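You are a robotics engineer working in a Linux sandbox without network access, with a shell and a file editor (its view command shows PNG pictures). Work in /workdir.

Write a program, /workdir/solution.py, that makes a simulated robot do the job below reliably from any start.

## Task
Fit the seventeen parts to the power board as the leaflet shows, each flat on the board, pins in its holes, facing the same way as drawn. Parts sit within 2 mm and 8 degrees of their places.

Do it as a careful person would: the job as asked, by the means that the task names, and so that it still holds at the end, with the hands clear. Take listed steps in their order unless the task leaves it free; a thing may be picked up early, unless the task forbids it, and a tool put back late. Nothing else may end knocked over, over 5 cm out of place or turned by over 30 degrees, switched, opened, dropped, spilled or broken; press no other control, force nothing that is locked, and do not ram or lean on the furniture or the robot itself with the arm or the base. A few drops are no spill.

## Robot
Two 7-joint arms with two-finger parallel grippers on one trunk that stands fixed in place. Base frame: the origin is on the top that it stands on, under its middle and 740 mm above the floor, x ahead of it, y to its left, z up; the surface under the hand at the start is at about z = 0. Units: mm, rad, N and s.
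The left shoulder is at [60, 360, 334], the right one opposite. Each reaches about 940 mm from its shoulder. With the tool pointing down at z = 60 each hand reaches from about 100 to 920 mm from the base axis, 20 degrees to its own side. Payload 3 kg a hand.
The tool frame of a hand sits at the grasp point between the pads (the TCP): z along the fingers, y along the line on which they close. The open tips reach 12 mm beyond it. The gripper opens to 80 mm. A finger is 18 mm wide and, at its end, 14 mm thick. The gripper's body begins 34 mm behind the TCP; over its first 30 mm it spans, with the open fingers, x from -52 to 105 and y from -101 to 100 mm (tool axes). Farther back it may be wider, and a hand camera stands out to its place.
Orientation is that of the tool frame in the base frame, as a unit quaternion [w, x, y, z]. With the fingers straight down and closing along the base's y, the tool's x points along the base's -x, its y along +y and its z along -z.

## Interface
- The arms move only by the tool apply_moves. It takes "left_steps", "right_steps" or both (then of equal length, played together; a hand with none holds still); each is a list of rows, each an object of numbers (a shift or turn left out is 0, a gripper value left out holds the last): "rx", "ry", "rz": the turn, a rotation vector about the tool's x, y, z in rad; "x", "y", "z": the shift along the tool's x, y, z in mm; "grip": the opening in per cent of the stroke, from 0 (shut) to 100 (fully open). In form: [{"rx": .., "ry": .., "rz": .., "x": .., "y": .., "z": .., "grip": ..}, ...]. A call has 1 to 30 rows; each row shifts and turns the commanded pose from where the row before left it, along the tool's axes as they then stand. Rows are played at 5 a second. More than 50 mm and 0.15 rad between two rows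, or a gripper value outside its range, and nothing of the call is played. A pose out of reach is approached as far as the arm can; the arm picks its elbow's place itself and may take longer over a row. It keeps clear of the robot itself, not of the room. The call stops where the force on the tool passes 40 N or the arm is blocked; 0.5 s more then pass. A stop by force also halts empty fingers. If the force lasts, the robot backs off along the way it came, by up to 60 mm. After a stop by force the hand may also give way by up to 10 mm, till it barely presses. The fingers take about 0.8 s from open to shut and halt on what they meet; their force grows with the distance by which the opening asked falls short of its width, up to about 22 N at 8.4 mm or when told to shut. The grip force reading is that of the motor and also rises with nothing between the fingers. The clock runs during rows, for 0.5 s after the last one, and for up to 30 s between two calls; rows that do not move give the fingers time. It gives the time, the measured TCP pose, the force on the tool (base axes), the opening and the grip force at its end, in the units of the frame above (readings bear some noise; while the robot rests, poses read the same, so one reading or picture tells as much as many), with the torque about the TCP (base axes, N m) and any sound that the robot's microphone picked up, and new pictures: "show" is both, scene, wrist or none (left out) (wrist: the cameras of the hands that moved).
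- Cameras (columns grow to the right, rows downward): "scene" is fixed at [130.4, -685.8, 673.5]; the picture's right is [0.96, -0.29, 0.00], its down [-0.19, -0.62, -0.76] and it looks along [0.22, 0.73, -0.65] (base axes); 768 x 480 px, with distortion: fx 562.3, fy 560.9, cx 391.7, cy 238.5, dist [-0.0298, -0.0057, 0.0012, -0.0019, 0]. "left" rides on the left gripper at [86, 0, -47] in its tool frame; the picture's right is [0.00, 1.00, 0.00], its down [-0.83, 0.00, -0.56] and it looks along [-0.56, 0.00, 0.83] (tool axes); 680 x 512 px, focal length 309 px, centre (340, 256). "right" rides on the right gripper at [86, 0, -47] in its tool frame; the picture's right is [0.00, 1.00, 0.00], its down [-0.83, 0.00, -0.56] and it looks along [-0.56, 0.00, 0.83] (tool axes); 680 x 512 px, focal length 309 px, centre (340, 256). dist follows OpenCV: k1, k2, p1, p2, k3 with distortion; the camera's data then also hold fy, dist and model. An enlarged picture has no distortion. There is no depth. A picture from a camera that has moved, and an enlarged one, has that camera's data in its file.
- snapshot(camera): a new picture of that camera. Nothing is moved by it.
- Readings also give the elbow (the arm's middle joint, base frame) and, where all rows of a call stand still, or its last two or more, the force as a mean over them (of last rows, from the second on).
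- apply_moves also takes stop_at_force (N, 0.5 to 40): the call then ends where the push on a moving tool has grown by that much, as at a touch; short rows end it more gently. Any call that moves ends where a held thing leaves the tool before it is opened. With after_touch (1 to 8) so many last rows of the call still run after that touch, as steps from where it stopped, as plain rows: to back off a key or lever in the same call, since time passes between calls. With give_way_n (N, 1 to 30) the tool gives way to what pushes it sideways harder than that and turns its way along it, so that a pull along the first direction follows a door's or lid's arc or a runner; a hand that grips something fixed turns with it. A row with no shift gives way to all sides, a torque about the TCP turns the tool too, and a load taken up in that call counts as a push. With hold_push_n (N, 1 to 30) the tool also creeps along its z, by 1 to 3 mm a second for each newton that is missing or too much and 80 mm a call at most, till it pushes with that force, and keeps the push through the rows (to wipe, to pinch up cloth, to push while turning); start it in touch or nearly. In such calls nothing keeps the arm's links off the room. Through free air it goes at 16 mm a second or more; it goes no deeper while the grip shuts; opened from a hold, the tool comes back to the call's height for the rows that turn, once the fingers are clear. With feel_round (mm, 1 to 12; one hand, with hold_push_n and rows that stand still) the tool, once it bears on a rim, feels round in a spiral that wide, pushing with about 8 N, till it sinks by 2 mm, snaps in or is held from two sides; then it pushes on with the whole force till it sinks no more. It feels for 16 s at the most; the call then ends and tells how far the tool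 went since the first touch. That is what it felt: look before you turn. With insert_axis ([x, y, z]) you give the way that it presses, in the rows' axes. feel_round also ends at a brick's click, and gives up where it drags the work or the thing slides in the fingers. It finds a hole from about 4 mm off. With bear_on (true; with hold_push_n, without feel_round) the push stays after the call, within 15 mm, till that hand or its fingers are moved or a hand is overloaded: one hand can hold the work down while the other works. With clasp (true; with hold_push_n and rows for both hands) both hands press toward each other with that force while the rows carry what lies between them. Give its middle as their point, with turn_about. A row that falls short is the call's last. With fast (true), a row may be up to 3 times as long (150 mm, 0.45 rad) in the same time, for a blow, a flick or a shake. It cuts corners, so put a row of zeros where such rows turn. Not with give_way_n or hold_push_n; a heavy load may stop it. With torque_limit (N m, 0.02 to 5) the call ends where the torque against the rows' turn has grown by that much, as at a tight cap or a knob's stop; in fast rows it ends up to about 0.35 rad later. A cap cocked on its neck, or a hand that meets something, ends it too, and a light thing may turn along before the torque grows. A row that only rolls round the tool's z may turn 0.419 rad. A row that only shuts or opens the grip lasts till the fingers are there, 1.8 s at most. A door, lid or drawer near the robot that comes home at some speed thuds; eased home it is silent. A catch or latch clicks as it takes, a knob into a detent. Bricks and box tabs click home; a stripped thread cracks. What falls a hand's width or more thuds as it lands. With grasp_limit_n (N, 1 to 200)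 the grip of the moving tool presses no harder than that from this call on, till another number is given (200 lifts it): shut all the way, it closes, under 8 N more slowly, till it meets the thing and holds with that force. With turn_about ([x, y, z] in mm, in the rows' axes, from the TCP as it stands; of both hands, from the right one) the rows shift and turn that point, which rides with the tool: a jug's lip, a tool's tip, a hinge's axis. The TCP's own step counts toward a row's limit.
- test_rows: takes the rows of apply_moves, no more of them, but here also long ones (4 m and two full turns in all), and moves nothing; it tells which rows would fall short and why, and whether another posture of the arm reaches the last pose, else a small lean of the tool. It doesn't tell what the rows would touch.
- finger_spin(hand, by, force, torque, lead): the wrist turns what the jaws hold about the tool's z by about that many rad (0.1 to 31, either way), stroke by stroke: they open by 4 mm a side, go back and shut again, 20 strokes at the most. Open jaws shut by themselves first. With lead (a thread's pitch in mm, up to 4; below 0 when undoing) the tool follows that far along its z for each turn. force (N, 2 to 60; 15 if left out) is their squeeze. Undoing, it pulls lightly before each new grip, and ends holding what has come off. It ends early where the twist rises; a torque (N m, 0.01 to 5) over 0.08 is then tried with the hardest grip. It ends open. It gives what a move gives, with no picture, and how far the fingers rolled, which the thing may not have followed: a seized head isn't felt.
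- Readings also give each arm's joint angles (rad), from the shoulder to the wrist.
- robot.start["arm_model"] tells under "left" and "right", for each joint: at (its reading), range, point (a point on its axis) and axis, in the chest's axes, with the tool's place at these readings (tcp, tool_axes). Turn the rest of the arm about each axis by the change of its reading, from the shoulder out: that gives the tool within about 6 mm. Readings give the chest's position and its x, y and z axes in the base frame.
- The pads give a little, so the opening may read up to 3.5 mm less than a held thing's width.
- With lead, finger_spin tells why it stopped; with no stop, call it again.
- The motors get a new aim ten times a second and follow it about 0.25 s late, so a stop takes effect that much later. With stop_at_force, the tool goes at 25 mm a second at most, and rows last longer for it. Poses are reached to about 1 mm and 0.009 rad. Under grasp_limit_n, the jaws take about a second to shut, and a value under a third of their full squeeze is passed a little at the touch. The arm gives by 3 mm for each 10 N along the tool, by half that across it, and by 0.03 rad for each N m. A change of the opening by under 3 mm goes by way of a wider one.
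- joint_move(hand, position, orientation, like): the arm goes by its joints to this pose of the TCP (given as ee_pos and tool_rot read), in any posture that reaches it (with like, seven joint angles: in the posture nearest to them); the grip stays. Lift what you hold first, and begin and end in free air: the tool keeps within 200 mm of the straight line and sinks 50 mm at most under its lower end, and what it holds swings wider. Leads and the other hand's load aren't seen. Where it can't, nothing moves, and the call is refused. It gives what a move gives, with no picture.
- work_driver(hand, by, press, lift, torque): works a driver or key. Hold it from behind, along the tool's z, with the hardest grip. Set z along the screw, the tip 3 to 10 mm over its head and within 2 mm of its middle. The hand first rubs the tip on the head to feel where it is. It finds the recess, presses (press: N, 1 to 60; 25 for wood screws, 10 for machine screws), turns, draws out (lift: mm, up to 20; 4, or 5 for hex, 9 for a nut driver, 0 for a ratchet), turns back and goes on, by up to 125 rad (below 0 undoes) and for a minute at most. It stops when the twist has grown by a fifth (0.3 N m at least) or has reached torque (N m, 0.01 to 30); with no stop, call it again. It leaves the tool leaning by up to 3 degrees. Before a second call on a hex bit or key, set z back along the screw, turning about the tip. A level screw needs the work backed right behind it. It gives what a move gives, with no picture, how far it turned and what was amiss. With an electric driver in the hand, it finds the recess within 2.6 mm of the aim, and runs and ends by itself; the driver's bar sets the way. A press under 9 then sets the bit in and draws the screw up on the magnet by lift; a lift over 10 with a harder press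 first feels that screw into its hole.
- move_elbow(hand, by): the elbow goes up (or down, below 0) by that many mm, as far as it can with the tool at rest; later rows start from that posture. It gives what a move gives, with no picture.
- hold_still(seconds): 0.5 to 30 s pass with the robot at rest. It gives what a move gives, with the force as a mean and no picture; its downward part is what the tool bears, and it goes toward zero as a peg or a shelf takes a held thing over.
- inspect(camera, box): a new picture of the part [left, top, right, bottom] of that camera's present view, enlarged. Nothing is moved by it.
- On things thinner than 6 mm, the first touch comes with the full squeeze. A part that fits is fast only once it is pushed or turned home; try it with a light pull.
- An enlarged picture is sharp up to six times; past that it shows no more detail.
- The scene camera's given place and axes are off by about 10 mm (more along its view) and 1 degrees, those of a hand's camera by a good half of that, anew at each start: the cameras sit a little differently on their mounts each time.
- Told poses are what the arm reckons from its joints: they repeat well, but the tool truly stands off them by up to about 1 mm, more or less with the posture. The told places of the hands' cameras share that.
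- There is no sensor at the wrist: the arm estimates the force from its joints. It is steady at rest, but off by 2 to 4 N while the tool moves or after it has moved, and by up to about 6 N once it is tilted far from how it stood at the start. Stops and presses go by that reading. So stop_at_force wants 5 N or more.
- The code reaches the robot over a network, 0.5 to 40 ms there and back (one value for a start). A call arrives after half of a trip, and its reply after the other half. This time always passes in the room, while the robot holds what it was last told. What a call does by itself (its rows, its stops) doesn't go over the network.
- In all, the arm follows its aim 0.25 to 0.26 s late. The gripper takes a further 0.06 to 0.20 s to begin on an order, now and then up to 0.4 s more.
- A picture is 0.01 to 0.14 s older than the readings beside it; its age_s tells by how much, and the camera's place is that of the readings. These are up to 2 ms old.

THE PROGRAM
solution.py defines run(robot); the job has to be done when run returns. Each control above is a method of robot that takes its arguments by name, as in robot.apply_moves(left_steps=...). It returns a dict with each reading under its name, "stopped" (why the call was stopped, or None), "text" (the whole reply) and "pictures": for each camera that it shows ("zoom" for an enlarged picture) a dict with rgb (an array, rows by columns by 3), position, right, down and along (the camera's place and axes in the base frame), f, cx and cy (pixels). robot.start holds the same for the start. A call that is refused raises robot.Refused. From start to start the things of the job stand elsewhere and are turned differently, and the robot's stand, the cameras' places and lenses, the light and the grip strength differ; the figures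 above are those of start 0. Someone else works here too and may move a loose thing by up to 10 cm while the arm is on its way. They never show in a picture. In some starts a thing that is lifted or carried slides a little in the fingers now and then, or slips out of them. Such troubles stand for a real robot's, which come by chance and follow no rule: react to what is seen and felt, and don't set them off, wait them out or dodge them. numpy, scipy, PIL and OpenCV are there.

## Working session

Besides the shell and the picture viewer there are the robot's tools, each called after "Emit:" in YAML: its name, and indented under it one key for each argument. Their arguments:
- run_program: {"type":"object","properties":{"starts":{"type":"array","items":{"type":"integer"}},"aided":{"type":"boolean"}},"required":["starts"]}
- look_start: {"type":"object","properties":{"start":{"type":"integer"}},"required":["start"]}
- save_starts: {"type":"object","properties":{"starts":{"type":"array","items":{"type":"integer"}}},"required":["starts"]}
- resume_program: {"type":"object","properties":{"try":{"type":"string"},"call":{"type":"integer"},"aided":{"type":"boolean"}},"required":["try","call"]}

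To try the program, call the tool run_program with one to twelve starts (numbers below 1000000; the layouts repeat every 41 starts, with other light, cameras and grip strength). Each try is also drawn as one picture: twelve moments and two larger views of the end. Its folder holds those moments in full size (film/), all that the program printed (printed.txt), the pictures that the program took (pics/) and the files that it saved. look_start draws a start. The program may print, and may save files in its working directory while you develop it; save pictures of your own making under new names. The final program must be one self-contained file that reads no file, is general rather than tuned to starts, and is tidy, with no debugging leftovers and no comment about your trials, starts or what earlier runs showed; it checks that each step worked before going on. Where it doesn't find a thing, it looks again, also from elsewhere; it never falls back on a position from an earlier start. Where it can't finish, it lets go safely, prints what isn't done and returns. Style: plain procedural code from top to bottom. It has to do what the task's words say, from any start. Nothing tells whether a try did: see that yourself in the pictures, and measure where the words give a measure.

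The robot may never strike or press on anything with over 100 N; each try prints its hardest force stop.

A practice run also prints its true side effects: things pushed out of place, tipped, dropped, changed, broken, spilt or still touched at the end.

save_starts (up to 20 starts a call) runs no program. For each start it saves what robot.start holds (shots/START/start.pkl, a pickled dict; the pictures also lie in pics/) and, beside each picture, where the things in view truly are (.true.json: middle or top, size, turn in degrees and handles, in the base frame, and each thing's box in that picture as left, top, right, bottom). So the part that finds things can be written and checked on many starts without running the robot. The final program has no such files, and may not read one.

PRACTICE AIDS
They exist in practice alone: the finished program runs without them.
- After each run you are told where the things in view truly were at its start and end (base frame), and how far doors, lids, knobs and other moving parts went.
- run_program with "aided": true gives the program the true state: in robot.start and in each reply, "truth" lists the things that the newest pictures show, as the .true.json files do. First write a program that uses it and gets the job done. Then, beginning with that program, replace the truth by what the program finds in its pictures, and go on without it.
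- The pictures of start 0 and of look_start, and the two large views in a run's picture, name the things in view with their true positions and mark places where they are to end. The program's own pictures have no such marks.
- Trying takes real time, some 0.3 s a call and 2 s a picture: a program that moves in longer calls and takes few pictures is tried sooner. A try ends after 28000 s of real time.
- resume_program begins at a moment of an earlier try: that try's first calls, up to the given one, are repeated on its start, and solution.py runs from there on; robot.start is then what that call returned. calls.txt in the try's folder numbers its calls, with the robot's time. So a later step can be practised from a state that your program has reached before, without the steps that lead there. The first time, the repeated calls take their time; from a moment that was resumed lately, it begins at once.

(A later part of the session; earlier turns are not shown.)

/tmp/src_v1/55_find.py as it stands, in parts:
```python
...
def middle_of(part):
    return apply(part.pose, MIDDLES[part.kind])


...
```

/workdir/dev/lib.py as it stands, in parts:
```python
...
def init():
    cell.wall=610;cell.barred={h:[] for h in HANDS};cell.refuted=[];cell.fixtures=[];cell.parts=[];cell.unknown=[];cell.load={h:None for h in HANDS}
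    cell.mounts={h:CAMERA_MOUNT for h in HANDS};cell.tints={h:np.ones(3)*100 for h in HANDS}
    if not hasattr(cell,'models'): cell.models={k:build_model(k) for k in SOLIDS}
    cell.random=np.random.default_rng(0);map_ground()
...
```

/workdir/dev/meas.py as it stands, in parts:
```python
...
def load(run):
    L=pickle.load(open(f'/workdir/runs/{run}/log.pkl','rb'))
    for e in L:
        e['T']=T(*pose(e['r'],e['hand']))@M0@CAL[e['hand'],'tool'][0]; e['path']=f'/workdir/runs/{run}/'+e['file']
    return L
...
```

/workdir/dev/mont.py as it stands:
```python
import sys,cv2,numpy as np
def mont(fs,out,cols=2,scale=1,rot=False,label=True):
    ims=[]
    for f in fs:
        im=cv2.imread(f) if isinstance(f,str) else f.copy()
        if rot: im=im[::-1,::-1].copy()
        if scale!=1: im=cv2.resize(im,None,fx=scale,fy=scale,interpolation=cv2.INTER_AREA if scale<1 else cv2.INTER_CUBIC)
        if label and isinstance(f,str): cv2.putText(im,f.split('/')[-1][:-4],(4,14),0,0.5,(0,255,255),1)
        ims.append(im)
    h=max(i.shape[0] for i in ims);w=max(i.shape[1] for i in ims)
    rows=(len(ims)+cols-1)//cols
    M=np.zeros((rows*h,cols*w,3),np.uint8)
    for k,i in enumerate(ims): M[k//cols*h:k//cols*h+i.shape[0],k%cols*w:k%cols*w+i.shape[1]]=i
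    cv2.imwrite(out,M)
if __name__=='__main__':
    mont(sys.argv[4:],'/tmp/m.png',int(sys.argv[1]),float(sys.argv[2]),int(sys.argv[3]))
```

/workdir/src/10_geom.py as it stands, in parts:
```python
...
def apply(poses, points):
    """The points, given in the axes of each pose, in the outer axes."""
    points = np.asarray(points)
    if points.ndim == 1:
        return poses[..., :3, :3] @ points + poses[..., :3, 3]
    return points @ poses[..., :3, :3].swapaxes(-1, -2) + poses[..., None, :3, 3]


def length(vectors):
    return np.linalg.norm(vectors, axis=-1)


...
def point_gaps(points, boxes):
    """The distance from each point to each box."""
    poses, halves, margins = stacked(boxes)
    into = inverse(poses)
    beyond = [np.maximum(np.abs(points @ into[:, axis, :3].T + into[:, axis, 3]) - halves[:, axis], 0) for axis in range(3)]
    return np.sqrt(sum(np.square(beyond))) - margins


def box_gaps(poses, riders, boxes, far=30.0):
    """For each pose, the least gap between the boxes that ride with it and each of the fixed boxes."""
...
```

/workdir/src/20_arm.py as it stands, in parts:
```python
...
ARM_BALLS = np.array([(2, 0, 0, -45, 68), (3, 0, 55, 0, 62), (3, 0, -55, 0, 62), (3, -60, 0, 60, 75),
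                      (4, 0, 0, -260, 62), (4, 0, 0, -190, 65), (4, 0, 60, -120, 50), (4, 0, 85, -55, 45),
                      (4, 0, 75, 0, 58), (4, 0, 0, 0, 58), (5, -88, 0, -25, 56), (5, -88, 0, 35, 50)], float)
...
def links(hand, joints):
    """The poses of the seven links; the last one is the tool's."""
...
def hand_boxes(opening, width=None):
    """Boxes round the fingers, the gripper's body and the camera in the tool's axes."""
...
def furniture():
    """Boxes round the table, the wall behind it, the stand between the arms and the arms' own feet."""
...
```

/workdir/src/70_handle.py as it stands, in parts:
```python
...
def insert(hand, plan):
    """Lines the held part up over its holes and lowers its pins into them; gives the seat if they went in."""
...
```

```bash
cd /workdir; cat src/50_look.py src/55_find.py; cat dev/dbg.py; cat dev/mk.sh dev/lg.sh
```

```text
# ---------------------------------------------------------------- looking

def hands_for(point):
    """The hands in the order in which they suit a place; the one at work is favoured."""
    def unease(hand):
        working = apart(tool(hand), links(hand, PARKED)[6])[0] > 10
        return abs(length(point[:2] - (60, 360 * SIDE[hand])) - 500) - 150 * working
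    return sorted(HANDS, key=unease)


def look(hand, point, span, distance, judge, target=None):
    """Takes the camera to the reachable view of the point that the judge likes best, and takes a picture."""
    heading = np.arctan2(-tool(hand)[0, 1], tool(hand)[1, 1])
    yaw, tilt, right, down, stretch = grid(np.radians(np.arange(0, 360, 30)), np.radians((0, 17, 34)), (-0.45, 0, 0.45),
                                           (-0.35, -0.05), (1.0, 1.5)).T
    goals = spin(2, heading + yaw) @ FINGERS_DOWN @ spin(1, tilt)
    cameras = goals @ cell.mounts[hand]
    toward = -(cameras[:, :3, :3] @ unit(np.c_[right, down, np.ones_like(right)])[..., None])[..., 0]
    goals[:, :3, 3] = point + toward * distance * stretch[:, None] - cameras[:, :3, 3]
    shift, turn = apart(goals, tool(hand))
    boxes, sight = obstacles(), point + toward[:, None] * np.geomspace(14, distance, 14)[:, None]
    hidden = np.clip(8 - point_gaps(sight, obstacles(target)).min((1, 2)), 0, 8) / 8
    fingered = np.maximum(down + span / 2 / (distance * stretch) - 0.3, 0)
    costs = judge(goals, toward) + 0.5 * turn + shift / 500 + 3 * hidden + 8 * fingered + 2 * (stretch - 1)
    for batch in np.array_split(np.argsort(costs), 12):
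        batch = batch[box_gaps(goals[batch], hand_boxes(width_of(hand)), boxes).min(1) > 18]
        if len(batch):
            joints, effort = postures(hand, goals[batch], boxes)
            for index in np.argsort(effort + costs[batch])[:2]:
                if np.isfinite(effort[index]) and go(hand, joints[index]):
                    return take_picture(hand, point, span)
    return None


def fresh_view(point, pictures, height, gap):
    """A judge that likes views from that high an angle which lie the gap away from those of the pictures."""
    def judge(goals, toward):
        costs = 3 * np.abs(np.arcsin(np.clip(toward[:, 2], -1, 1)) - height)
        for picture in pictures:
            between = np.arccos(np.clip(toward @ unit(camera_of(picture)[:3, 3] - point), -1, 1))
            costs += 6 * np.maximum(gap - between, 0)
        return costs
    return judge


def hole_matches(picture, plate, shift, reach):
    """For each hole in the picture, how much the board or pad round its expected place looks like one, every 0.25 mm."""
    half = int((reach + 3) * 4)
    offsets = np.dstack([*np.meshgrid(*[np.arange(-half, half + 1) / 4] * 2), np.zeros((2 * half + 1,) * 2)]) + shift
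    radius = np.hypot(*np.mgrid[-12:13, -12:13]) / 4
    pattern = np.select([radius < 1.1, radius < 2.3], [0, 1], 0.25 if plate.kind == "board" else 1)
    pattern, red, matches = cv2.GaussianBlur(np.float32(pattern), (0, 0), 1.2), np.float32(picture.rgb[..., 0]), {}
    for index, hole in enumerate(plate.holes):
        if np.all(np.abs(pixels(picture, apply(plate.pose, hole + shift)) - (340, 256)) < (328, 244)):
            flat = cv2.remap(red, np.float32(pixels(picture, apply(plate.pose, offsets + hole))), None, cv2.INTER_CUBIC)
            matches[index] = cv2.matchTemplate(flat, pattern, cv2.TM_CCOEFF_NORMED)
    return matches


def peak(match):
    """The offset in mm of a match's best place from its middle, and its height."""
    row, column = np.add(np.unravel_index(match[1:-1, 1:-1].argmax(), match[1:-1, 1:-1].shape), 1)
    fine = [(after - before) / 2 / max(2 * here - before - after, abs(after - before), 1e-6)
            for before, here, after in (match[row, column - 1:column + 2], match[row - 1:row + 2, column])]
    return np.r_[(np.add((column, row), fine) - len(match) // 2) / 4, 0], match[row, column]


def find_holes(picture, plate, reach):
    """The holes that show in the picture: their places on the board or pad, and in the picture."""
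    matches = hole_matches(picture, plate, np.zeros(3), reach)
    if len(matches) < 2:
        return np.zeros((0, 3)), np.zeros((0, 2))
    votes = sum(cv2.dilate(np.maximum(match, 0) ** 4, np.ones((5, 5))) for match in matches.values())
    shift = peak(cv2.GaussianBlur(votes, (0, 0), 2))[0]
    peaks = {index: peak(match) for index, match in hole_matches(picture, plate, shift, 2.5).items()}
    good = [index for index in peaks if peaks[index][1] > 0.65]
    seen = plate.holes[good] + shift + np.reshape([peaks[index][0] for index in good], (-1, 3))
    return plate.holes[good], pixels(picture, apply(plate.pose, seen))


def calibrate(hand, guess):
    """Finds how the hand's camera sits, and the board's pose as this arm reckons it, from views of the holes."""
    def errors(values):
        cell.mounts[hand] = CAMERA_MOUNT @ frame(values[:3], values[3:6])
        board.pose = guess @ frame(values[6:9], values[9:])
        misses = [(pixels(picture, apply(board.pose, holes)) - spots).ravel() for picture, holes, spots in found]
        return np.concatenate(misses + [values / [4, 4, 4, 0.01, 0.01, 0.01, 30, 30, 0.5, 0.002, 0.002, 0.1]])

    def judge(goals, toward):
        costs = 3 * np.abs(toward[:, 2] - 0.93)
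        for picture, _, _ in found:
            costs += 4 * np.maximum(1.1 - apart(goals, picture.tool)[1], 0)
            costs += np.abs(goals[:, 2, 2] - picture.tool[2, 2]) < 0.08
        return costs

    found, values = [], np.zeros(12)
    board = cell.boards[hand] = SimpleNamespace(kind="board", pose=guess, holes=holes_for(PLACES))
    for _ in range(7):
        picture = look(hand, guess[:3, 3], 190, 240, judge) if len(found) < 4 else None
        if picture is None:
            break
        holes, spots = find_holes(picture, board, 18)
        if len(holes) >= 14:
            found.append((picture, holes, spots))
            values = least_squares(errors, values, loss="soft_l1", f_scale=0.7, x_scale="jac").x
            errors(values)
    return len(found) >= 3


def fit_holes(picture, plate, slack):
    """The pose of the board or pad as its holes in the picture give it, and how many of them bear that out."""
    def errors(change):
        misses = pixels(picture, apply(nudged(plate.kind, plate.pose, change), holes)) - spots
        return np.r_[misses.ravel(), change / slack]

    holes, spots = find_holes(picture, plate, 3 * slack[0])
    fit = least_squares(errors, np.zeros(6), loss="soft_l1", f_scale=0.7, x_scale=slack)
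    count = (length(fit.fun[:-6].reshape(-1, 2)) < 1.5).sum()
    return nudged(plate.kind, plate.pose, fit.x * (count > 1)), count


def fit_pad_holes(pad, pictures):
    """Finds which kit's holes a pad has and just where they lie, from the picture that shows it best."""
    picture = min(pictures, key=lambda picture: length(pixels(picture, pad.pose[:3, 3]) - (340, 256)))
    kits = [SimpleNamespace(kind="pad", pose=pad.pose, holes=holes_for(kit)) for kit in KITS]
    poses, counts = zip(*[fit_holes(picture, kit, (3, 3, 0.1, 1e-4, 1e-4, 0.03)) for kit in kits])
    if max(counts) > 5:
        pad.pose, pad.holes = poses[np.argmax(counts)], kits[np.argmax(counts)].holes


def fit_fixture(kind, views, about, xs, ys, yaws):
    """The best fit of a fixture among level poses about the given one."""
    choices = grid(xs, ys, [0], [0], [0], np.radians(yaws))
    poses = search(kind, about @ frame(choices[:, :3], choices[:, 3:]), views, np.array([10, 10, 0, 0, 0, 0.08]))
    pose = polish(kind, poses[0], views, (9, 9, 0.01, 1e-5, 1e-5, 0.1))
    return SimpleNamespace(kind=kind, pose=pose, holes=holes_for(PLACES if kind == "board" else []),
                           doubt=3.0 if kind == "leaflet" else 0.5)


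def wide_picture(hand, y):
    """A picture of the whole table from high up; it also gives the colour cast of the hand's camera."""
    joints, effort = postures(hand, (frame((330, y, 400)) @ FINGERS_DOWN @ spin(1, 14 * DEGREE))[None], obstacles())
    if np.isfinite(effort[0]):
        go(hand, joints[0])
    picture = take_picture(hand)
    colours = cv2.blur(picture.rgb[:330, 120:560].astype(np.float32), (5, 5))[::3, ::3].reshape(-1, 3) + 1
    usual = np.median(colours, 0)
    for _ in range(4):
        usual = np.median(colours[np.argsort(length(np.log(colours / usual)))[:len(colours) // 3]], 0)
    cell.tints[hand] = usual
    return picture


def fit_board(pictures):
    views = [prepare(picture, []) for picture in pictures]
    return fit_fixture("board", views, frame((0, 0, BOARD_TOP)), range(140, 520, 20), range(-660, 661, 20),
                       range(-120, -59, 12))


def fit_surroundings(pictures, board):
    """Finds the foam pad on each side of the board and the leaflet behind it."""
    views = [prepare(picture, [board]) for picture in pictures]
    under, level = frame([(*board.pose[:2, 3], height) for height in (0, FOAM_TOP)])
    things = [fit_fixture("pad", views, level, range(-120, 121, 20), side * np.arange(200, 381, 20), range(-126, -53, 12))
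              for side in (1, -1)]
    things.append(fit_fixture("leaflet", views, under, range(90, 260, 15), range(-160, 161, 20), range(-24, 25, 6)))
    cell.fixtures = [board] + things
    map_ground()


def set_up():
    """Finds the board, the pads and the leaflet and calibrates both cameras; tells whether that worked."""
    cell.unknown = [box((150, 700), (-1200, 1200), (0, 290))]
    for hand in HANDS:
        draw_back(hand)
    pictures = [wide_picture("right", -150)]
    board = fit_board(pictures)
    pictures.append(wide_picture("right", np.clip(board.pose[1, 3] - 130, -630, 0)))
    fit_surroundings(pictures, fit_board(pictures))
    board = cell.fixtures[0]
    cell.wall = board.pose[0, 3] + 395
    cell.unknown = [box((150, 900), (board.pose[1, 3] + 610, 1500), (0, 200))]
    if not calibrate("right", board.pose) or not calibrate("left", cell.boards["right"].pose):
        return False
    pictures.append(wide_picture("left", np.clip(board.pose[1, 3] + 130, -120, 60)))
    board.pose = frame((cell.boards["left"].pose - cell.boards["right"].pose)[:3, 3] / 2) @ cell.boards["right"].pose
    fit_surroundings(pictures, board)
    return True


def look_over(point, span=250, height=75 * DEGREE):
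    """Two steep pictures of the table round a point, from one hand."""
    for hand in hands_for(point):
        pictures = []
        for _ in range(2):
            fresh = fresh_view(point, pictures, height, 32 * DEGREE)
            picture = look(hand, point, span, 300, lambda goals, toward: fresh(goals, toward) + 2 * goals[:, 0, 1] ** 2)
            pictures += [picture] * (picture is not None)
        if pictures:
            return pictures
    return []


# ---------------------------------------------------------------- finding the parts

# The paints that give parts away, the plainest first: how much of it must show, and the kinds that it may mean.
MARKS = {"yellow": (0.3, ["film capacitor", "transformer"]), "blue": (0.25, ["can capacitor"]),
         "copper": (0.2, ["choke"]), "green": (0.3, ["terminal block"]), "red": (0.25, ["red socket"]),
         "ivory": (0.25, ["white socket"]), "metal": (0.17, ["heat sink"]), "black": (0.35, ["relay", "buzzer"])}
WORK_AREA = (290, 535)


def middle_of(part):
    return apply(part.pose, MIDDLES[part.kind])


def in_work_area(point):
    behind, aside, _ = apply(inverse(cell.fixtures[3].pose), point)
    return np.all(np.abs(point - cell.fixtures[0].pose[:3, 3])[:2] < WORK_AREA) and (behind < 2 or abs(aside) > 218)


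def hints(picture):
    """The places where the picture shows something that may be a part: its paint, how plainly, and where."""
    view = prepare(picture, all_but(None), on_level(picture, (340, 256), 0), 1000, 0.7)
    scale = view.focal / np.median(view.distance)
    plain = np.isin(view.paints, [PAINT_NAMES.index(name) for name in ("table", "foam")])
    free = ~np.isin(view.paints, [PAINT_NAMES.index(name) for name in ("any", "paper", "drawing")])
    found = []
    for paint, (least, _) in MARKS.items():
        shown, size = view.evidence[PAINT_NAMES.index(paint)], 5 * scale
        if paint == "metal":
            shown, size = np.where(plain, length(view.fields[2]), 3 * shown), 10 * scale
        heat = cv2.GaussianBlur(np.maximum(shown, 0) * free, (0, 0), size, borderType=cv2.BORDER_CONSTANT)
        heat -= cv2.blur(heat, (int(12 * size),) * 2)
        tops = (heat > least) & (heat == cv2.dilate(heat, np.ones((int(10 * scale) * 2 + 1,) * 2)))
        for row, column in np.argwhere(tops):
            point = camera_of(view)[:3, 3] + unit(rays(view, (column, row))) * (view.distance[row, column] - 12)
            if in_work_area(point):
                found.append((paint, heat[row, column], point))
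    return found


def views_of(point, pictures, things, reach=45.0, grain=0.5):
    """Up to three views of the point, all from the hand whose pictures show it best."""
    def room(picture):
        spot = pixels(picture, point)
        return np.minimum(spot, (680, 512) - spot).min()

    hand = max(HANDS, key=lambda hand: sum(np.clip(room(other), 0, 50) for other in pictures if other.hand == hand))
    ranked = sorted((other for other in pictures if other.hand == hand and room(other) > 10), key=room, reverse=True)
    return [prepare(picture, things, point, reach, grain) for picture in ranked[:3]]


def gap_to(point, things):
    return min((point_gaps(apply(inverse(thing.pose), point), BOUNDS[thing.kind]).min() for thing in things), default=99)


def missing(kind):
    return sum(place[0] == kind for place in PLACES) - sum(part.kind == kind for part in cell.parts)


def times_refuted(part):
    return sum(kind == part.kind and length(point - middle_of(part)) < 12 for kind, point in cell.refuted)


def spot_parts(pictures, least):
    """Adds the missing parts that the pictures show, with at least that quality, to the known ones."""
    def belief(part):
        return part.quality - 0.2 * times_refuted(part)

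    found = [hint for picture in pictures for hint in hints(picture)]
    tried, doubtful = [], []
    for paint, _, point in sorted(found, key=lambda hint: (list(MARKS).index(hint[0]), -hint[1])):
        kinds = MARKS[paint][1]
        known = any(paint == other and length(point - place) < 12 for other, place in tried)
        if known or not any(missing(kind) for kind in kinds) or gap_to(point, cell.parts) < 5:
            continue
        tried.append((paint, point))
        views = views_of(point, pictures, all_but(None))
        if views:
            part = max((fit_part(kind, views, point) for kind in kinds), key=lambda part: part.score)
            if in_work_area(middle_of(part)):
                (cell.parts if belief(part) > 0.4 and missing(part.kind) else doubtful).append(part)
    for part in sorted(doubtful, key=belief, reverse=True):
        if part.quality > least and missing(part.kind) and gap_to(middle_of(part), cell.parts) > 4:
            cell.parts.append(part)


def survey():
    """Finds all the loose parts anew, over the whole work area."""
    centre = np.r_[cell.fixtures[0].pose[:2, 3], 10] + cell.random.uniform(-1, 1, 3) * (25, 40, 0) * bool(cell.parts)
    pictures = []
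    for row, y in enumerate((420, 210, 0, -210, -420)):
        for x in (-95, 95)[::(-1) ** row]:
            pictures += look_over(centre + (x, y, 0))
    for pad in cell.fixtures[1:3] if pictures else []:
        fit_pad_holes(pad, pictures)
    map_ground()
    cell.parts = [part for part in cell.parts if part.place]
    spot_parts(pictures, 0.06)


def look_again(point):
    """Finds the loose parts near the point anew, and looks everywhere if one of them is then missing."""
    count = len(cell.parts)
    pictures = look_over(point)
    cell.parts = [part for part in cell.parts if part.place or length(middle_of(part) - point) > 60]
    spot_parts(pictures, 0.25)
    if len(cell.parts) < count:
        survey()


def examine(hand, part):
    """Finds a part's pose from close by; tells whether it still lies about where it was thought to."""
    point, views, seen = middle_of(part), [], part
    for height in np.radians((58, 52, 42, 42)):
        picture = look(hand, point, 85, 150, fresh_view(point, views, height, 58 * DEGREE), part)
        views += [prepare(picture, all_but(part), point, 42)] if picture else []
        if picture and len(views) > 1:
            seen = fit_part(part.kind, views, point, 8, seen.pose)
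            if seen.quality < 0.1 or seen.lead > 13 and seen.quality > 0.3:
                break
    if seen.quality < (0.15 if times_refuted(part) else 0.3):
        cell.refuted.append((part.kind, point))
        look_again(point)
        return False
    part.pose = seen.pose
    return True



# ---- development layer
import pickle, time, os
np.set_printoptions(suppress=True, precision=1, linewidth=170)
cv2.setNumThreads(1)
class _Stop(BaseException): pass
_LIMIT=[1500];_LOG=[];_TAG=['x'];_TRUTH=[[]]
def dbg(*a):
    with open('dbg.txt','a') as f: print(f"[{cell.reading['clock']:.0f}|{time.process_time():.0f}|{len(_LOG)}]",*a,file=f)
_take=take_picture
def take_picture(hand,point=None,span=0.0):
    p=_take(hand,point,span);n=len(_LOG);p.number=n
    cv2.imwrite(f'v{n:03d}.png',p.rgb[:,:,::-1],[cv2.IMWRITE_PNG_COMPRESSION,1])
    _LOG.append(dict(tag=_TAG[0],hand=hand,cam=dict(f=p.focal,cx=p.centre[0]+.5,cy=p.centre[1]+.5),file=f'v{n:03d}.png',tool=p.tool,width=p.opening,point=point,span=span,truth=_TRUTH[0],clock=cell.reading['clock'],load=cell.load[hand] and (cell.load[hand].kind,cell.load[hand].in_hand.copy()),fixtures=[t.pose.copy() for t in cell.fixtures],
        parts=[SimpleNamespace(kind=t.kind,pose=t.pose.copy(),doubt=t.doubt) for t in cell.parts if t is not cell.load[hand]]))
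    _save()
    return p
def _save():
    pickle.dump(_LOG,open('log.pkl','wb'))
    pickle.dump({k:getattr(cell,k) for k in('mounts','tints','boards','fixtures','wall','unknown')},open('cell.pkl','wb'))
class _Spy:
    def __init__(s,r): s.r=r;s.Refused=r.Refused;s.start=r.start;s.n=0
    def __getattr__(s,name):
        def f(**k):
            s.n+=1
            if cell.reading['clock']>_LIMIT[0]: raise _Stop()
            try: r=getattr(s.r,name)(**k)
            except s.Refused as e:
                dbg('REFUSED',s.n,name,str(e)[:60],k.get('hand'),'hand' in k and np.round(joints_of(k['hand']),2).tolist(),np.round(k.get('like',0),2).tolist(),np.round(k.get('position',0)).tolist());raise
            if r.get('truth'): _TRUTH[0]=r['truth']
            if r.get('stopped') and 'stop_at_force' not in k: dbg('STOPPED',s.n,name,str(r['stopped'])[:200])
            return r
        return f
_settle=settle
def settle(hand,goal):
    ok=_settle(hand,goal)
    if not ok and not cell.reading['stopped']: dbg('SHORT',cell.robot.n,hand,np.round(apart(tool(hand),goal),2).tolist(),goal[:3,3],np.round(joints_of(hand),2).tolist(),[l[:200] for l in cell.reading['text'].split('\n') if not l.startswith(('left','right','chest','clock','stops so'))])
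    return ok
def pdesc(p):
    if p is None: return 'None'
    k=p.way.held@p.grasp;t=np.degrees(np.arctan2(p.grasp[2,0],-p.grasp[2,2]))
    return f"{p.target.plate.kind.upper() if p.target else 'lay%d'%moves_left(p.rest.up[2])} c{p.cost:.1f} w{p.way.width:.0f}/{p.way.span:.0f} t{np.degrees(np.arcsin(k[2,0])):.0f},{np.degrees(np.arcsin(k[2,1])):.0f}"+(f">{t+np.degrees(p.lean):.0f} l{np.degrees(p.lean):.0f}" if p.target else f">{np.degrees(p.rest.tilt):.0f}")
#--
def _d(t,pose=None):
    pose=t.pose if pose is None else pose
    return f"{t.kind[:6]}{apply(pose,MIDDLES[t.kind]).round().astype(int).tolist()}t{np.degrees(np.arccos(np.clip(pose[2,2],-1,1))):.0f}y{np.degrees(np.arctan2(pose[1,0],pose[0,0])):.0f}"
def _delta(kind,a,b): return np.r_[apply(a,MIDDLES[kind])-apply(b,MIDDLES[kind]),np.degrees(turn_of(a@inverse(b)))].round(1).tolist()
def _wrap(name,after,before=None):
    f=globals()[name]
    def g(*a,**k):
        old=_TAG[0];_TAG[0]=name;pre=before(*a) if before else None
        r=f(*a,**k);_TAG[0]=old
        m=after(r,pre,*a)
        if m is not None: dbg(name,m)
        return r
    globals()[name]=g
_FIT=[None];_Q=[]
_wrap('fit_part',lambda r,p,*a:_FIT.__setitem__(0,r))
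_wrap('quality_of',lambda r,p,*a:_Q.append(round(float(r),2)))
_wrap('survey',lambda r,p:f"{len(cell.parts)} missing {[k for k in PINS if missing(k)]} weak {[(_d(t),round(float(t.quality),2)) for t in cell.parts if t.quality<.3]}")
_wrap('look_again',lambda r,p,pt:f"{pt.round()} {len(cell.parts)} new {[_d(t) for t in cell.parts if not any(t is o for o in p)]}",lambda pt:list(cell.parts))
_wrap('examine',lambda r,p,h,t:f"{r} {h[0]} {_d(t)} q{_FIT[0].quality:.2f} l{_FIT[0].lead:.0f} moved {np.round(mismatch(t.kind,t.pose,p)*np.array([1,57.3])).tolist()} {_err(t.kind,t.pose)}",lambda h,t:t.pose.copy())
_wrap('pick_up',lambda r,p,h,t,pl:f"{r} #{p} {pdesc(pl)} q{_Q} w{width_of(h)}",lambda *a:(_Q.clear(),cell.robot.n)[1])
_NAME={'heat sink':'heat sink','transformer':'transformer','striped relay':'relay','terminal block':'terminal block','can capacitor':'can capacitor','ring choke':'choke','film capacitor':'film capacitor','round buzzer':'buzzer','wide white socket':'white socket','small red socket':'red socket'}
def _err(kind,pose):
    c=apply(pose,[0,0,(SIZES[kind][2]-4.5)/2]);T=[t for t in _TRUTH[0] if _NAME.get(t['name'])==kind and 'centre' in t]
    if not T: return ''
    t=min(T,key=lambda t:length(c-t['centre']));per=360 if kind in POLAR_KINDS else 180
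    return f"ERR{(c-t['centre']).round(1).tolist()}t{np.degrees(np.arccos(np.clip(pose[2,2],-1,1)))-t.get('tilt',0):.0f}y{(np.degrees(np.arctan2(pose[1,0],pose[0,0]))-t.get('yaw',0)+per/2)%per-per/2:.0f}"
_wrap('measure_hold',lambda r,p,h:f"{_Q} {_delta(cell.load[h].kind,cell.load[h].in_hand,p)} {_err(cell.load[h].kind,tool(h)@cell.load[h].in_hand)}",lambda h:(_Q.clear(),cell.load[h].in_hand.copy())[1])
_wrap('fit_holes',lambda r,p,pic,pl,sl:f"{r[1]} {(r[0]-pl.pose)[:3,3]}" if sl[0]==1 else None)
_wrap('plan_end',lambda r,p,h,pl:pdesc(r))
_wrap('touch_down',lambda r,p,h,g,*a:f"{(tool(h)-g)[:3,3]} F{cell.reading[h+'_contact_force']} {'stop' if 'the force' in str(cell.reading['stopped']) else cell.reading['stopped'] or ''}" if cell.reading['stopped'] or a==(1,) else None)
_wrap('feel_for_holes',lambda r,p,h:f"{(tool(h)-p)[:3,3]} F{cell.reading[h+'_contact_force']} {str(cell.reading['stopped'] or '')[30:70]}",lambda h:tool(h))
_wrap('press_home',lambda r,p,h,pl,s:f"{(tool(h)-p)[:3,3]} F{cell.reading[h+'_contact_force']} w{width_of(h)}",lambda h,*a:tool(h))
_wrap('set_down',lambda r,p,h,pl:f"{r} {_d(p)}",lambda h,pl:cell.load[h])
_wrap('insert',lambda r,p,h,pl:'FAILED' if r is None else None)
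_wrap('low_way',lambda r,p,h,e:'NONE' if r is None else None)
def _state(part,place):
    d={k:v for k,v in vars(cell).items() if k not in('robot','models','ground','reading')}
    for t in cell.parts: t.views=[]
    pickle.dump((d,cell.reading|{'pictures':{}}),open(f'state{cell.robot.n}.pkl','wb'));dbg('-- move',cell.robot.n,_d(part))
_wrap('move_part',lambda r,p,t,pl:None if r else 'NO PLAN',_state)
_wrap('is_seated',lambda r,p,k,s,v:f"{r} {_Q} {_err(k,s)}",lambda *a:_Q.clear())
_wrap('fill',lambda r,p,pl:f"==== {r} {pl}")
_wrap('find_way',lambda r,p,h,e:None if r is not None else f"NONE {h} {np.round(joints_of(h),2).tolist()} {np.round(e,2).tolist()} {tool(h)[:3,3]} {links(h,e)[6,:3,3]}")
_run=run
def run(robot):
    try: _run(_Spy(robot))
    except _Stop: print('limit')
    print(round(cell.reading['clock']),round(time.process_time()),len(_LOG))
#!/bin/bash
cd /workdir; cat src/*.py > solution.py; [ "$1" = final ] || cat dev/dbg.py $1 >> solution.py; python3 -c "import ast;ast.parse(open('solution.py').read())"; wc -l solution.py
#!/bin/bash
# lg.sh run [from-time] [to-time] [exclude]
awk -F'[][|]' -v a=${2:-0} -v b=${3:-99999} '$2>=a&&$2<=b' /workdir/runs/$1/dbg.txt | sed -e 's/, /,/g' -e 's/|[0-9]*|/|/' -e 's/it found no way there; nothing moved//' -e 's/; the commanded.*//' -e 's/  */ /g' | grep -v -E "${4:-measure_hold|examine True|plan_end|fit_holes|is_seated True}" | cut -c1-${5:-170}
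```

```bash
cd /workdir; cat dev/lib.py | head -80; ls runs/015_start0; cat > /tmp/p1.py <<'E'
import sys,pickle,glob
sys.path.insert(0,'/workdir/dev')
exec(open('/workdir/dev/lib.py').read())
D=[]
for f in sorted(glob.glob('/workdir/runs/015_*/probe.pkl')):
    d=pickle.load(open(f,'rb'));print(f,len(d),sum(x[3] is None for x in d));D+=d
import collections
print(collections.Counter(str(x[4])[:90] for x in D).most_common(12))
E
python3 /tmp/p1.py
```

```text
import glob,sys,os,pickle,time,json
os.environ.setdefault('OMP_NUM_THREADS','1');os.environ.setdefault('OPENBLAS_NUM_THREADS','1')
for _f in sorted(glob.glob('/workdir/src/*.py')): exec(compile(open(_f).read(),_f,'exec'))
cv2.setNumThreads(1)
sys.path.insert(0,'/workdir/dev')
from mont import mont
np.set_printoptions(suppress=True,precision=2,linewidth=170)
def init():
    cell.wall=610;cell.barred={h:[] for h in HANDS};cell.refuted=[];cell.fixtures=[];cell.parts=[];cell.unknown=[];cell.load={h:None for h in HANDS}
    cell.mounts={h:CAMERA_MOUNT for h in HANDS};cell.tints={h:np.ones(3)*100 for h in HANDS}
    if not hasattr(cell,'models'): cell.models={k:build_model(k) for k in SOLIDS}
    cell.random=np.random.default_rng(0);map_ground()
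def loadpics(run):
    out=[]
    for e in pickle.load(open(f'/workdir/runs/{run}/log.pkl','rb')):
        if e['hand'] not in HANDS: continue
        if 'r' in e: cell.reading=e['r'];e['tool']=tool(e['hand']);e['width']=width_of(e['hand'])
        c=e['cam']
        out.append(SimpleNamespace(hand=e['hand'],tool=e['tool'],opening=e['width'],focal=c['f'],centre=np.array([c['cx'],c['cy']])-.5,rgb=cv2.imread(f'/workdir/runs/{run}/'+e['file'])[:,:,::-1].copy(),tag=e['tag'],file=e['file'],e=e))
    return out
def overlay(pic,things,point=None,reach=32,size=340,color=(255,0,255),bright=1.0):
    im=np.clip(pic.rgb[:,:,::-1]*bright,0,255).astype(np.uint8).copy();z=1;lo=np.zeros(2)
    if point is not None:
        s=pic.focal/apply(inverse(camera_of(pic)),point)[2];z=size/(2*reach*s);lo=pixels(pic,point)-reach*s
        im=cv2.warpAffine(im,np.array([[z,0,-lo[0]*z],[0,z,-lo[1]*z]]),(size,size),flags=cv2.INTER_CUBIC)
    for t in things:
        e=outline(cell.models[t.kind],apply(inverse(t.pose),camera_of(pic)[:3,3]))
        uv=np.round((pixels(pic,apply(t.pose,e[:,:3]))-lo)*z).astype(int)
        ok=(uv>=0).all(1)&(uv[:,0]<im.shape[1])&(uv[:,1]<im.shape[0]);im[uv[ok,1],uv[ok,0]]=color
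    return im[::-1,::-1].copy()
def desc(t):
    c=apply(t.pose,[0,0,(SIZES[t.kind][2]-4.5)/2*(t.kind in PINS)])
    return f"{t.kind[:8]:8s} {np.round(c,1)} yaw {np.degrees(np.arctan2(t.pose[1,0],t.pose[0,0])):.1f} tilt {np.degrees(np.arccos(np.clip(t.pose[2,2],-1,1))):.1f}"+(f" s {t.score:.0f} q {t.quality:.2f} lead {t.lead:.0f}" if hasattr(t,'lead') else '')
def label(im,s):
    cv2.putText(im,s,(3,12),0,0.4,(0,255,255),1);return im
NAME={'heat sink':'heat sink','transformer':'transformer','striped relay':'relay','terminal block':'terminal block','can capacitor':'can capacitor','ring choke':'choke','film capacitor':'film capacitor','round buzzer':'buzzer','wide white socket':'white socket','small red socket':'red socket'}
RUNS={s:f'{"009" if s in(4,9,11) else "010"}_start{s}' for s in range(12)}
def loadrun(run):
    init()
    for k,v in pickle.load(open(f'/workdir/runs/{run}/cell.pkl','rb')).items(): setattr(cell,k,v)
    if not hasattr(cell.fixtures[0],'holes'):
        cell.fixtures[0].holes=holes_for(PLACES)
        for p in cell.fixtures[1:3]: p.pose=p.pose@frame((0,0,18),(0,0,-np.pi/2));p.holes=np.zeros((0,3))
        cell.boards={h:SimpleNamespace(kind='board',pose=b,holes=holes_for(PLACES)) for h,b in cell.boards.items()}
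    cell.unknown=cell.unknown[:1];map_ground();return loadpics(run)
def errs(f,t):
    c=apply(f.pose,[0,0,(SIZES[f.kind][2]-4.5)/2]);d=c-t['centre']
    tilt=np.degrees(np.arccos(np.clip(f.pose[2,2],-1,1)))-t.get('tilt',0)
    per=360 if f.kind in POLAR_KINDS else 180
    y=(np.degrees(np.arctan2(f.pose[1,0],f.pose[0,0]))-t['yaw']+per/2)%per-per/2
    return d,tilt,(0 if f.kind=='buzzer' or abs(f.pose[2,0])>.9 else y)
def fake():
    cell.reading={'clock':0}
    for h in HANDS:
        T=links(h,PARKED)[6];x,y,z,w=Rotation.from_matrix(T[:3,:3]).as_quat()
        cell.reading.update({h+'_joint angles':PARKED,h+'_ee_pos':T[:3,3],h+'_tool_rot':[w,x,y,z],h+'_grip_width':80})
def loadstate(run,n):
    init();d,r=pickle.load(open(f'/workdir/runs/{run}/state{n}.pkl','rb'));vars(cell).update(d);cell.reading=r;map_ground()
_s=open('/workdir/dev/dbg.py').read();exec(_s[_s.index('def pdesc'):].split('\n#--')[0])
def near(p): return min(cell.parts,key=lambda t:length(middle_of(t)[:2]-p[:2]))
calls.txt
film
film.png
pics
printed.txt
probe.pkl
solution.py
/workdir/runs/015_start0/probe.pkl 188 21
/workdir/runs/015_start123/probe.pkl 225 67
/workdir/runs/015_start164/probe.pkl 218 77
/workdir/runs/015_start205/probe.pkl 239 84
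/workdir/runs/015_start41/probe.pkl 191 25
/workdir/runs/015_start82/probe.pkl 181 24
[('None', 943), ('it found no way there; nothing moved', 298), ("stopped (right hand): the arm was blocked (arm near the robot's body); the commanded pose ", 1)]
```

```bash
cd /workdir; tail -62 runs/015_start0/solution.py | cut -c1-220 | tail -48
```

```text
_wrap('set_down',lambda r,p,h,pl:f"{r} {_d(p)}",lambda h,pl:cell.load[h])
_wrap('insert',lambda r,p,h,pl:'FAILED' if r is None else None)
_wrap('low_way',lambda r,p,h,e:'NONE' if r is None else None)
def _state(part,place):
    d={k:v for k,v in vars(cell).items() if k not in('robot','models','ground','reading')}
    for t in cell.parts: t.views=[]
    pickle.dump((d,cell.reading|{'pictures':{}}),open(f'state{cell.robot.n}.pkl','wb'));dbg('-- move',cell.robot.n,_d(part))
_wrap('move_part',lambda r,p,t,pl:None if r else 'NO PLAN',_state)
_wrap('is_seated',lambda r,p,k,s,v:f"{r} {_Q} {_err(k,s)}",lambda *a:_Q.clear())
_wrap('fill',lambda r,p,pl:f"==== {r} {pl}")
_wrap('find_way',lambda r,p,h,e:None if r is not None else f"NONE {h} {np.round(joints_of(h),2).tolist()} {np.round(e,2).tolist()} {tool(h)[:3,3]} {links(h,e)[6,:3,3]}")
_run=run
def run(robot):
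    try: _run(_Spy(robot))
    except _Stop: print('limit')
    print(round(cell.reading['clock']),round(time.process_time()),len(_LOG))
def _run(robot):
    vars(cell).update(robot=robot, reading=robot.start, wall=610, fixtures=[], parts=[], barred={h:[] for h in HANDS}, load=dict.fromkeys(HANDS))
    cell.aim={h:tool(h) for h in HANDS};s=int(os.getcwd().split('start')[-1]);rng=np.random.default_rng(s)
    cell.unknown=[box((150,700),(-1200,1200),(0,290))]
    for h in HANDS: draw_back(h)
    for h in HANDS: park(h)
    c=pickle.load(open(f'/workdir/runs/014_start0/cell.pkl','rb'));cell.fixtures=c['fixtures'];cell.unknown=c['unknown']+[box((330,700),(-370,900),(0,60)),box((140,700),(-200,900),(0,40))]
    h='right';out=[];set_grip(h,30)
    B=[b for b in obstacles() if b[2]<60];S=[b for b in obstacles() if b[2]>=60]
    def fine(q):
        T=links(h,q)[6]
        return (joint_room(q).min()>0.05 and T[2,2]<-.55 and abs(T[2,1])<.35 and T[2,3]<130 and length(T[:2,3]-(60,-360))<290 and T[0,3]>70 and arm_gaps(h,q[None],B)[0]>15 and arm_gaps(h,q[None],S)[0]>-8
            and box_gaps(T[None],hand_boxes(30),B).min()>9 and box_gaps(T[None],hand_boxes(30),[b for b in S if b[2]<100]).min()>0)
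    while cell.reading['clock']<200:
        a=rng.uniform(-1.2,1.2);r=rng.uniform(170,260)
        g=frame((60+r*np.cos(a),-360+r*np.sin(a),rng.uniform(50,90)),(0,0,rng.uniform(0,6.3)))@FINGERS_DOWN@spin(1,rng.uniform(-.5,.9))
        q,ok=solve_joints(h,g[None],first_guesses(h,g[None],PARKED)[0,[1,1,2,3,4,5][(s//41)%6]]);q=q[0]
        if not ok[0] or not fine(q) or arm_gaps(h,q[None],S)[0]<20 or not travel(h,q): continue
        for k in range(50):
            q0=joints_of(h);T0=links(h,q0)[6];inward=np.r_[unit((60,-360)-T0[:2,3]),-.3]
            for _ in range(60):
                T=frame(rng.normal(size=3)*14+inward*9)@T0@frame(turn=rng.normal(size=3)*(.08,.1,.3))
                p,ok=solve_joints(h,T[None],q0+rng.normal(size=7)*.12,4);p=p[0]
                if fine(p) and fine((p+q0)/2) and np.abs(p-q0).max()<.7: break
            else: break
            T=links(h,p)[6];x,y,z,w=Rotation.from_matrix(T[:3,:3]).as_quat().tolist()
            try: cell.reading=robot.r.joint_move(hand=h,position=T[:3,3].tolist(),orientation=[w,x,y,z],like=p.tolist());out.append((h,q0,p,joints_of(h),cell.reading['stopped']))
            except robot.Refused as e: out.append((h,q0,p,None,str(e)))
            if cell.reading['clock']>200: break
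        pickle.dump(out,open('probe.pkl','wb'))
        if time.process_time()>100: break
    print(len(out))
```

```bash
cd /workdir; cat > /tmp/p1.py <<'E'
exec(open('/workdir/dev/lib.py').read())
init()
D=[]
for f in sorted(glob.glob('/workdir/runs/015_*/probe.pkl')):
    D+=pickle.load(open(f,'rb'))
Q=np.array([d[2] for d in D]);Q0=np.array([d[1] for d in D]);ref=np.array([d[3] is None for d in D])
dev=np.array([0 if d[3] is None else np.abs(d[3]-d[2]).max() for d in D])
print('dev quantiles',np.quantile(dev[~ref],[.5,.8,.9,.95,.99]))
L=links('right',Q);T=L[:,6]
F=furniture();names=['table','wall','stand','bar','pole']+['Lfoot','Lplate','Lcol','Lsh','foot','plate','col','sh']
feat={}
for i in (9,11,12):
    for j in range(len(ARM_BALLS)):
        P=L[:,int(ARM_BALLS[j,0])];c=apply(P,ARM_BALLS[j,1:4])
        feat[f'ball{j}-{names[i]}']=point_gaps(c,[F[i]])[:,0]-ARM_BALLS[j,4]
    H=hand_boxes(30)
    for j,hb in (('fing',H[:6]),('b0',H[6:7]),('b1',H[7:8]),('b2',H[8:9]),('cam',H[9:10]),('top',H[10:])):
        feat[f'{j}-{names[i]}']=box_gaps(T,hb,[F[i]],200.)[:,0]
feat['q4']=3.037-Q[:,3];feat['q6']=Q[:,5]+.576;feat['q2']=Q[:,1]+1.728
bad=ref|(dev>.25)
print(len(D),ref.sum(),bad.sum())
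# greedy rules
left=np.ones(len(D),bool)
for it in range(8):
    best=None
    for k,v in feat.items():
        o=np.argsort(v[left]);b=bad[left][o];s=np.cumsum(np.where(b,1,-1.0));i=s.argmax()
        if best is None or s[i]>best[0]: best=(s[i],k,v[left][o][i],b[:i+1].sum(),i+1)
    print(best);left&=feat[best[1]]>best[2]
    print('  left bad',bad[left].sum(),'of',left.sum(), 'flip bad',(bad&left&(abs(Q[:,4])>1.8)).sum())
pickle.dump((Q,Q0,ref,dev,feat),open('/tmp/probe.pkl','wb'))
E
python3 /tmp/p1.py
```

```text
dev quantiles [0.03 0.06 0.08 0.11 0.18]
1242 298 299
(np.float64(64.0), 'fing-col', np.float64(31.163781311315162), np.int64(94), np.int64(124))
  left bad 205 of 1118 flip bad 139
(np.float64(50.0), 'b0-col', np.float64(21.229956653050962), np.int64(70), np.int64(90))
  left bad 135 of 1028 flip bad 70
(np.float64(30.0), 'ball7-col', np.float64(76.91760397832692), np.int64(52), np.int64(74))
  left bad 83 of 954 flip bad 54
(np.float64(14.0), 'b2-col', np.float64(22.024386714962674), np.int64(20), np.int64(26))
  left bad 63 of 928 flip bad 34
(np.float64(6.0), 'cam-col', np.float64(20.9301088471545), np.int64(16), np.int64(26))
  left bad 47 of 902 flip bad 23
(np.float64(1.0), 'ball7-foot', np.float64(202.4551413760447), np.int64(3), np.int64(5))
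  left bad 44 of 897 flip bad 20
(np.float64(1.0), 'ball11-foot', np.float64(100.26632421927991), np.int64(1), np.int64(1))
  left bad 43 of 896 flip bad 19
(np.float64(1.0), 'ball11-sh', np.float64(8.242877734831865), np.int64(2), np.int64(3))
  left bad 41 of 893 flip bad 17
```

```bash
cd /workdir; cat > /tmp/p2.py <<'E'
exec(open('/workdir/dev/lib.py').read())
init()
Q,Q0,ref,dev,feat=pickle.load(open('/tmp/probe.pkl','rb'))
flip=abs(Q[:,4])>1.8
hand=np.min([feat[j+'-col'] for j in('fing','b0','b1','b2','cam','top')],0)
handf=np.min([feat[j+'-foot'] for j in('fing','b0','b1','b2','cam','top')],0)
hands=np.min([feat[j+'-sh'] for j in('fing','b0','b1','b2','cam','top')],0)
armc=np.min([feat[f'ball{j}-col'] for j in range(4,12)],0);arms=np.min([feat[f'ball{j}-sh'] for j in range(4,12)],0)
def tab(n,v,m,edges):
    print(n,' '.join(f"{a}:{ref[m&(v>=a)&(v<b)].sum()}/{(m&(v>=a)&(v<b)).sum()}" for a,b in zip(edges,edges[1:])))
for nm,m in(('plain',~flip),('flip',flip)):
    print(nm,m.sum(),ref[m].sum())
    tab('hand-col',hand,m,[0,5,10,15,20,25,30,35,40,50,60,200])
    m=m&(hand>25)
    tab('fing-col',feat['fing-col'],m,[0,20,25,30,35,40,50,60,200])
    tab('hand-foot',handf,m,[0,10,15,20,25,30,35,40,50,60,200])
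    tab('hand-sh',hands,m,[-50,-20,0,10,20,30,40,50,60,200])
    tab('arm-sh',arms,m,[-10,0,5,10,15,20,25,30,40,50,200])
    m=m&(arms>15)
    tab('arm-col',armc,m,[-10,0,10,20,30,40,50,60,70,80,200])
    tab('ball7-col',feat['ball7-col'],m,[0,40,50,60,70,80,90,100,300])
    tab('q6',Q[:,5],m,[-.6,-.5,-.4,-.3,-.2,-.1,0,.2,.5,1,3])
    tab('q4',Q[:,3],m,[2,2.6,2.7,2.75,2.8,2.85,2.9,2.95,3])
    tab('q5',Q[:,4],m,[-3,-2.5,-2.2,-1.8,-1.4,-.7,0,.7,1.4,1.8,2.2,2.5,3])
E
python3 /tmp/p2.py
```

```text
plain 785 137
hand-col 0:3/3 5:6/7 10:20/25 15:21/30 20:19/42 25:20/56 30:19/89 35:6/65 40:8/111 50:7/106 60:8/251
fing-col 0:0/0 20:0/0 25:10/21 30:12/32 35:4/36 40:15/105 50:7/106 60:20/378
hand-foot 0:0/0 10:0/2 15:5/13 20:4/23 25:11/32 30:9/51 35:7/64 40:15/131 50:7/97 60:10/265
hand-sh -50:0/0 -20:7/61 0:21/77 10:21/134 20:2/89 30:5/82 40:7/80 50:2/65 60:3/90
arm-sh -10:5/15 0:8/10 5:11/16 10:10/15 15:6/15 20:2/18 25:1/27 30:10/119 40:9/142 50:6/301
arm-col -10:0/0 0:0/0 10:0/0 20:0/0 30:0/0 40:0/0 50:0/0 60:0/0 70:5/6 80:29/614
ball7-col 0:0/0 40:0/0 50:0/0 60:0/0 70:3/3 80:5/29 90:1/46 100:25/544
q6 -0.6:0/0 -0.5:0/0 -0.4:0/0 -0.3:0/0 -0.2:0/0 -0.1:0/0 0:0/0 0.2:0/0 0.5:13/244 1:21/378
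q4 2:0/4 2.6:0/8 2.7:0/19 2.75:0/48 2.8:0/82 2.85:6/139 2.9:19/194 2.95:9/128
q5 -3:0/0 -2.5:0/0 -2.2:0/0 -1.8:0/0 -1.4:5/56 -0.7:11/157 0:18/288 0.7:0/115 1.4:0/6 1.8:0/0 2.2:0/0 2.5:0/0
flip 457 161
hand-col 0:15/15 5:25/31 10:40/56 15:41/74 20:20/55 25:11/52 30:3/47 35:1/23 40:2/50 50:2/23 60:1/31
fing-col 0:0/0 20:0/0 25:0/0 30:1/1 35:0/2 40:3/10 50:6/20 60:10/193
hand-foot 0:0/0 10:1/7 15:5/18 20:4/40 25:2/34 30:3/35 35:1/17 40:2/38 50:1/19 60:1/18
hand-sh -50:0/8 -20:4/45 0:2/40 10:4/38 20:4/42 30:4/35 40:2/13 50:0/3 60:0/2
arm-sh -10:3/10 0:2/8 5:3/9 10:2/11 15:1/13 20:2/19 25:1/11 30:3/43 40:2/36 50:1/66
arm-col -10:0/0 0:0/0 10:0/0 20:0/0 30:0/0 40:0/0 50:0/0 60:1/2 70:4/31 80:5/155
ball7-col 0:0/0 40:0/0 50:0/0 60:0/0 70:0/1 80:0/8 90:2/8 100:8/171
q6 -0.6:0/16 -0.5:7/78 -0.4:2/47 -0.3:1/28 -0.2:0/16 -0.1:0/2 0:0/1 0.2:0/0 0.5:0/0 1:0/0
q4 2:0/4 2.6:0/26 2.7:3/40 2.75:3/57 2.8:4/36 2.85:0/22 2.9:0/3 2.95:0/0
q5 -3:5/48 -2.5:3/58 -2.2:0/8 -1.8:0/0 -1.4:0/0 -0.7:0/0 0:0/0 0.7:0/0 1.4:0/0 1.8:0/20 2.2:0/30 2.5:2/24
```

```bash
cd /workdir; cat dev/t6.py; ls /tmp/parts*.pkl; cat dev/ed.py; cat > /tmp/p3.py <<'E'
exec(open('/workdir/dev/lib.py').read())
for s in range(12):
    P=pickle.load(open(f'/tmp/parts{s}.pkl','rb'))
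    P=P[0] if isinstance(P,tuple) else P
    d=sorted((round(length(np.abs(middle_of(p)[:2])-(60,360))),p.kind[:5]) for p in P)
    print(s,d[:4], round(min(length(middle_of(p)[:2]) for p in P)))
E
python3 /tmp/p3.py
```

```text
exec(open('/workdir/dev/lib.py').read())
_s=open('/workdir/dev/dbg.py').read();exec(_s[_s.index('def pdesc'):].split('\n#--')[0])
from multiprocessing import Pool
def one(s):
    loadrun(RUNS[s]);cell.fixtures,cell.parts=pickle.load(open(f'/tmp/parts{s}.pkl','rb'));map_ground();fake();out=[]
    for f in cell.parts: f.setbacks=[];f.place=None
    for pl in PLACES:
        f=[f for f in cell.parts if f.kind==pl[0] and not f.place][0];t0=time.time();r=[];bc=99
        for h in hands_for(middle_of(f)):
            p=plan_move(h,f,pl);r.append(h[0]+' '+pdesc(p));bc=min(bc,p.cost-7*max(moves_left(f.pose[2,2])-2,0) if p else 99)
            ideal=p is not None and ((p.target.plate.kind=='pad') if p.target else moves_left(p.rest.up[2]))<moves_left(f.pose[2,2])
            if ideal: break
        out.append((s,ideal,p,f"{s} {f.kind[:8]:8s} {middle_of(f).round()} t{np.degrees(np.arccos(f.pose[2,2])):.0f} {r} {time.time()-t0:.1f}s",time.time()-t0,bc))
        f.pose=seat_of('left',pl);f.place=pl
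    return out
S=[int(a) for a in sys.argv[2:]] or range(12)
R=sum(Pool(2).map(one,S,1),[])
for r in R:
    if sys.argv[1]=='all' or sys.argv[1]=='bad' and not r[1] or r[5]>21: print(r[3])
print(len(R),sum(r[1] for r in R),np.mean([r[4] for r in R]))
/tmp/parts0.pkl
/tmp/parts1.pkl
/tmp/parts10.pkl
/tmp/parts11.pkl
/tmp/parts2.pkl
/tmp/parts3.pkl
/tmp/parts4.pkl
/tmp/parts5.pkl
/tmp/parts6.pkl
/tmp/parts7.pkl
/tmp/parts8.pkl
/tmp/parts9.pkl
def sub(f,a,b,all=False):
    f='/workdir/'+f;s=open(f).read(); assert s.count(a)>=1,(f,a); open(f,'w').write(s.replace(a,b) if all else s.replace(a,b,1))
def cut(f,a,b,new):
    f='/workdir/'+f;s=open(f).read();i=s.index(a);j=s.index(b,i) if b else len(s);open(f,'w').write(s[:i]+new+s[j:])
HEAD,GEO,ARM,MOD,VIS,LOOK,FIND,PLAN,HAND,RUN=['src/'+n+'.py' for n in '00_head 10_geom 20_arm 30_models 40_vision 50_look 55_find 60_plan 70_handle 80_run'.split()]
DBG='dev/dbg.py'
0 [(257, 'pad'), (318, 'pad'), (386, 'board'), (502, 'leafl')] 323
1 [(206, 'pad'), (264, 'pad'), (355, 'board'), (423, 'leafl')] 274
2 [(256, 'pad'), (350, 'board'), (350, 'pad'), (483, 'leafl')] 337
3 [(262, 'pad'), (298, 'pad'), (417, 'board'), (557, 'leafl')] 316
4 [(142, 'pad'), (235, 'pad'), (320, 'board'), (441, 'leafl')] 229
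5 [(267, 'pad'), (280, 'pad'), (425, 'board'), (518, 'leafl')] 316
6 [(278, 'pad'), (280, 'pad'), (425, 'board'), (493, 'leafl')] 316
7 [(266, 'pad'), (266, 'pad'), (425, 'board'), (520, 'leafl')] 316
8 [(266, 'pad'), (281, 'pad'), (425, 'board'), (527, 'leafl')] 316
9 [(257, 'pad'), (311, 'pad'), (378, 'board'), (470, 'leafl')] 325
10 [(208, 'pad'), (266, 'pad'), (425, 'board'), (536, 'leafl')] 316
11 [(256, 'board'), (350, 'pad'), (371, 'pad'), (430, 'leafl')] 335
```

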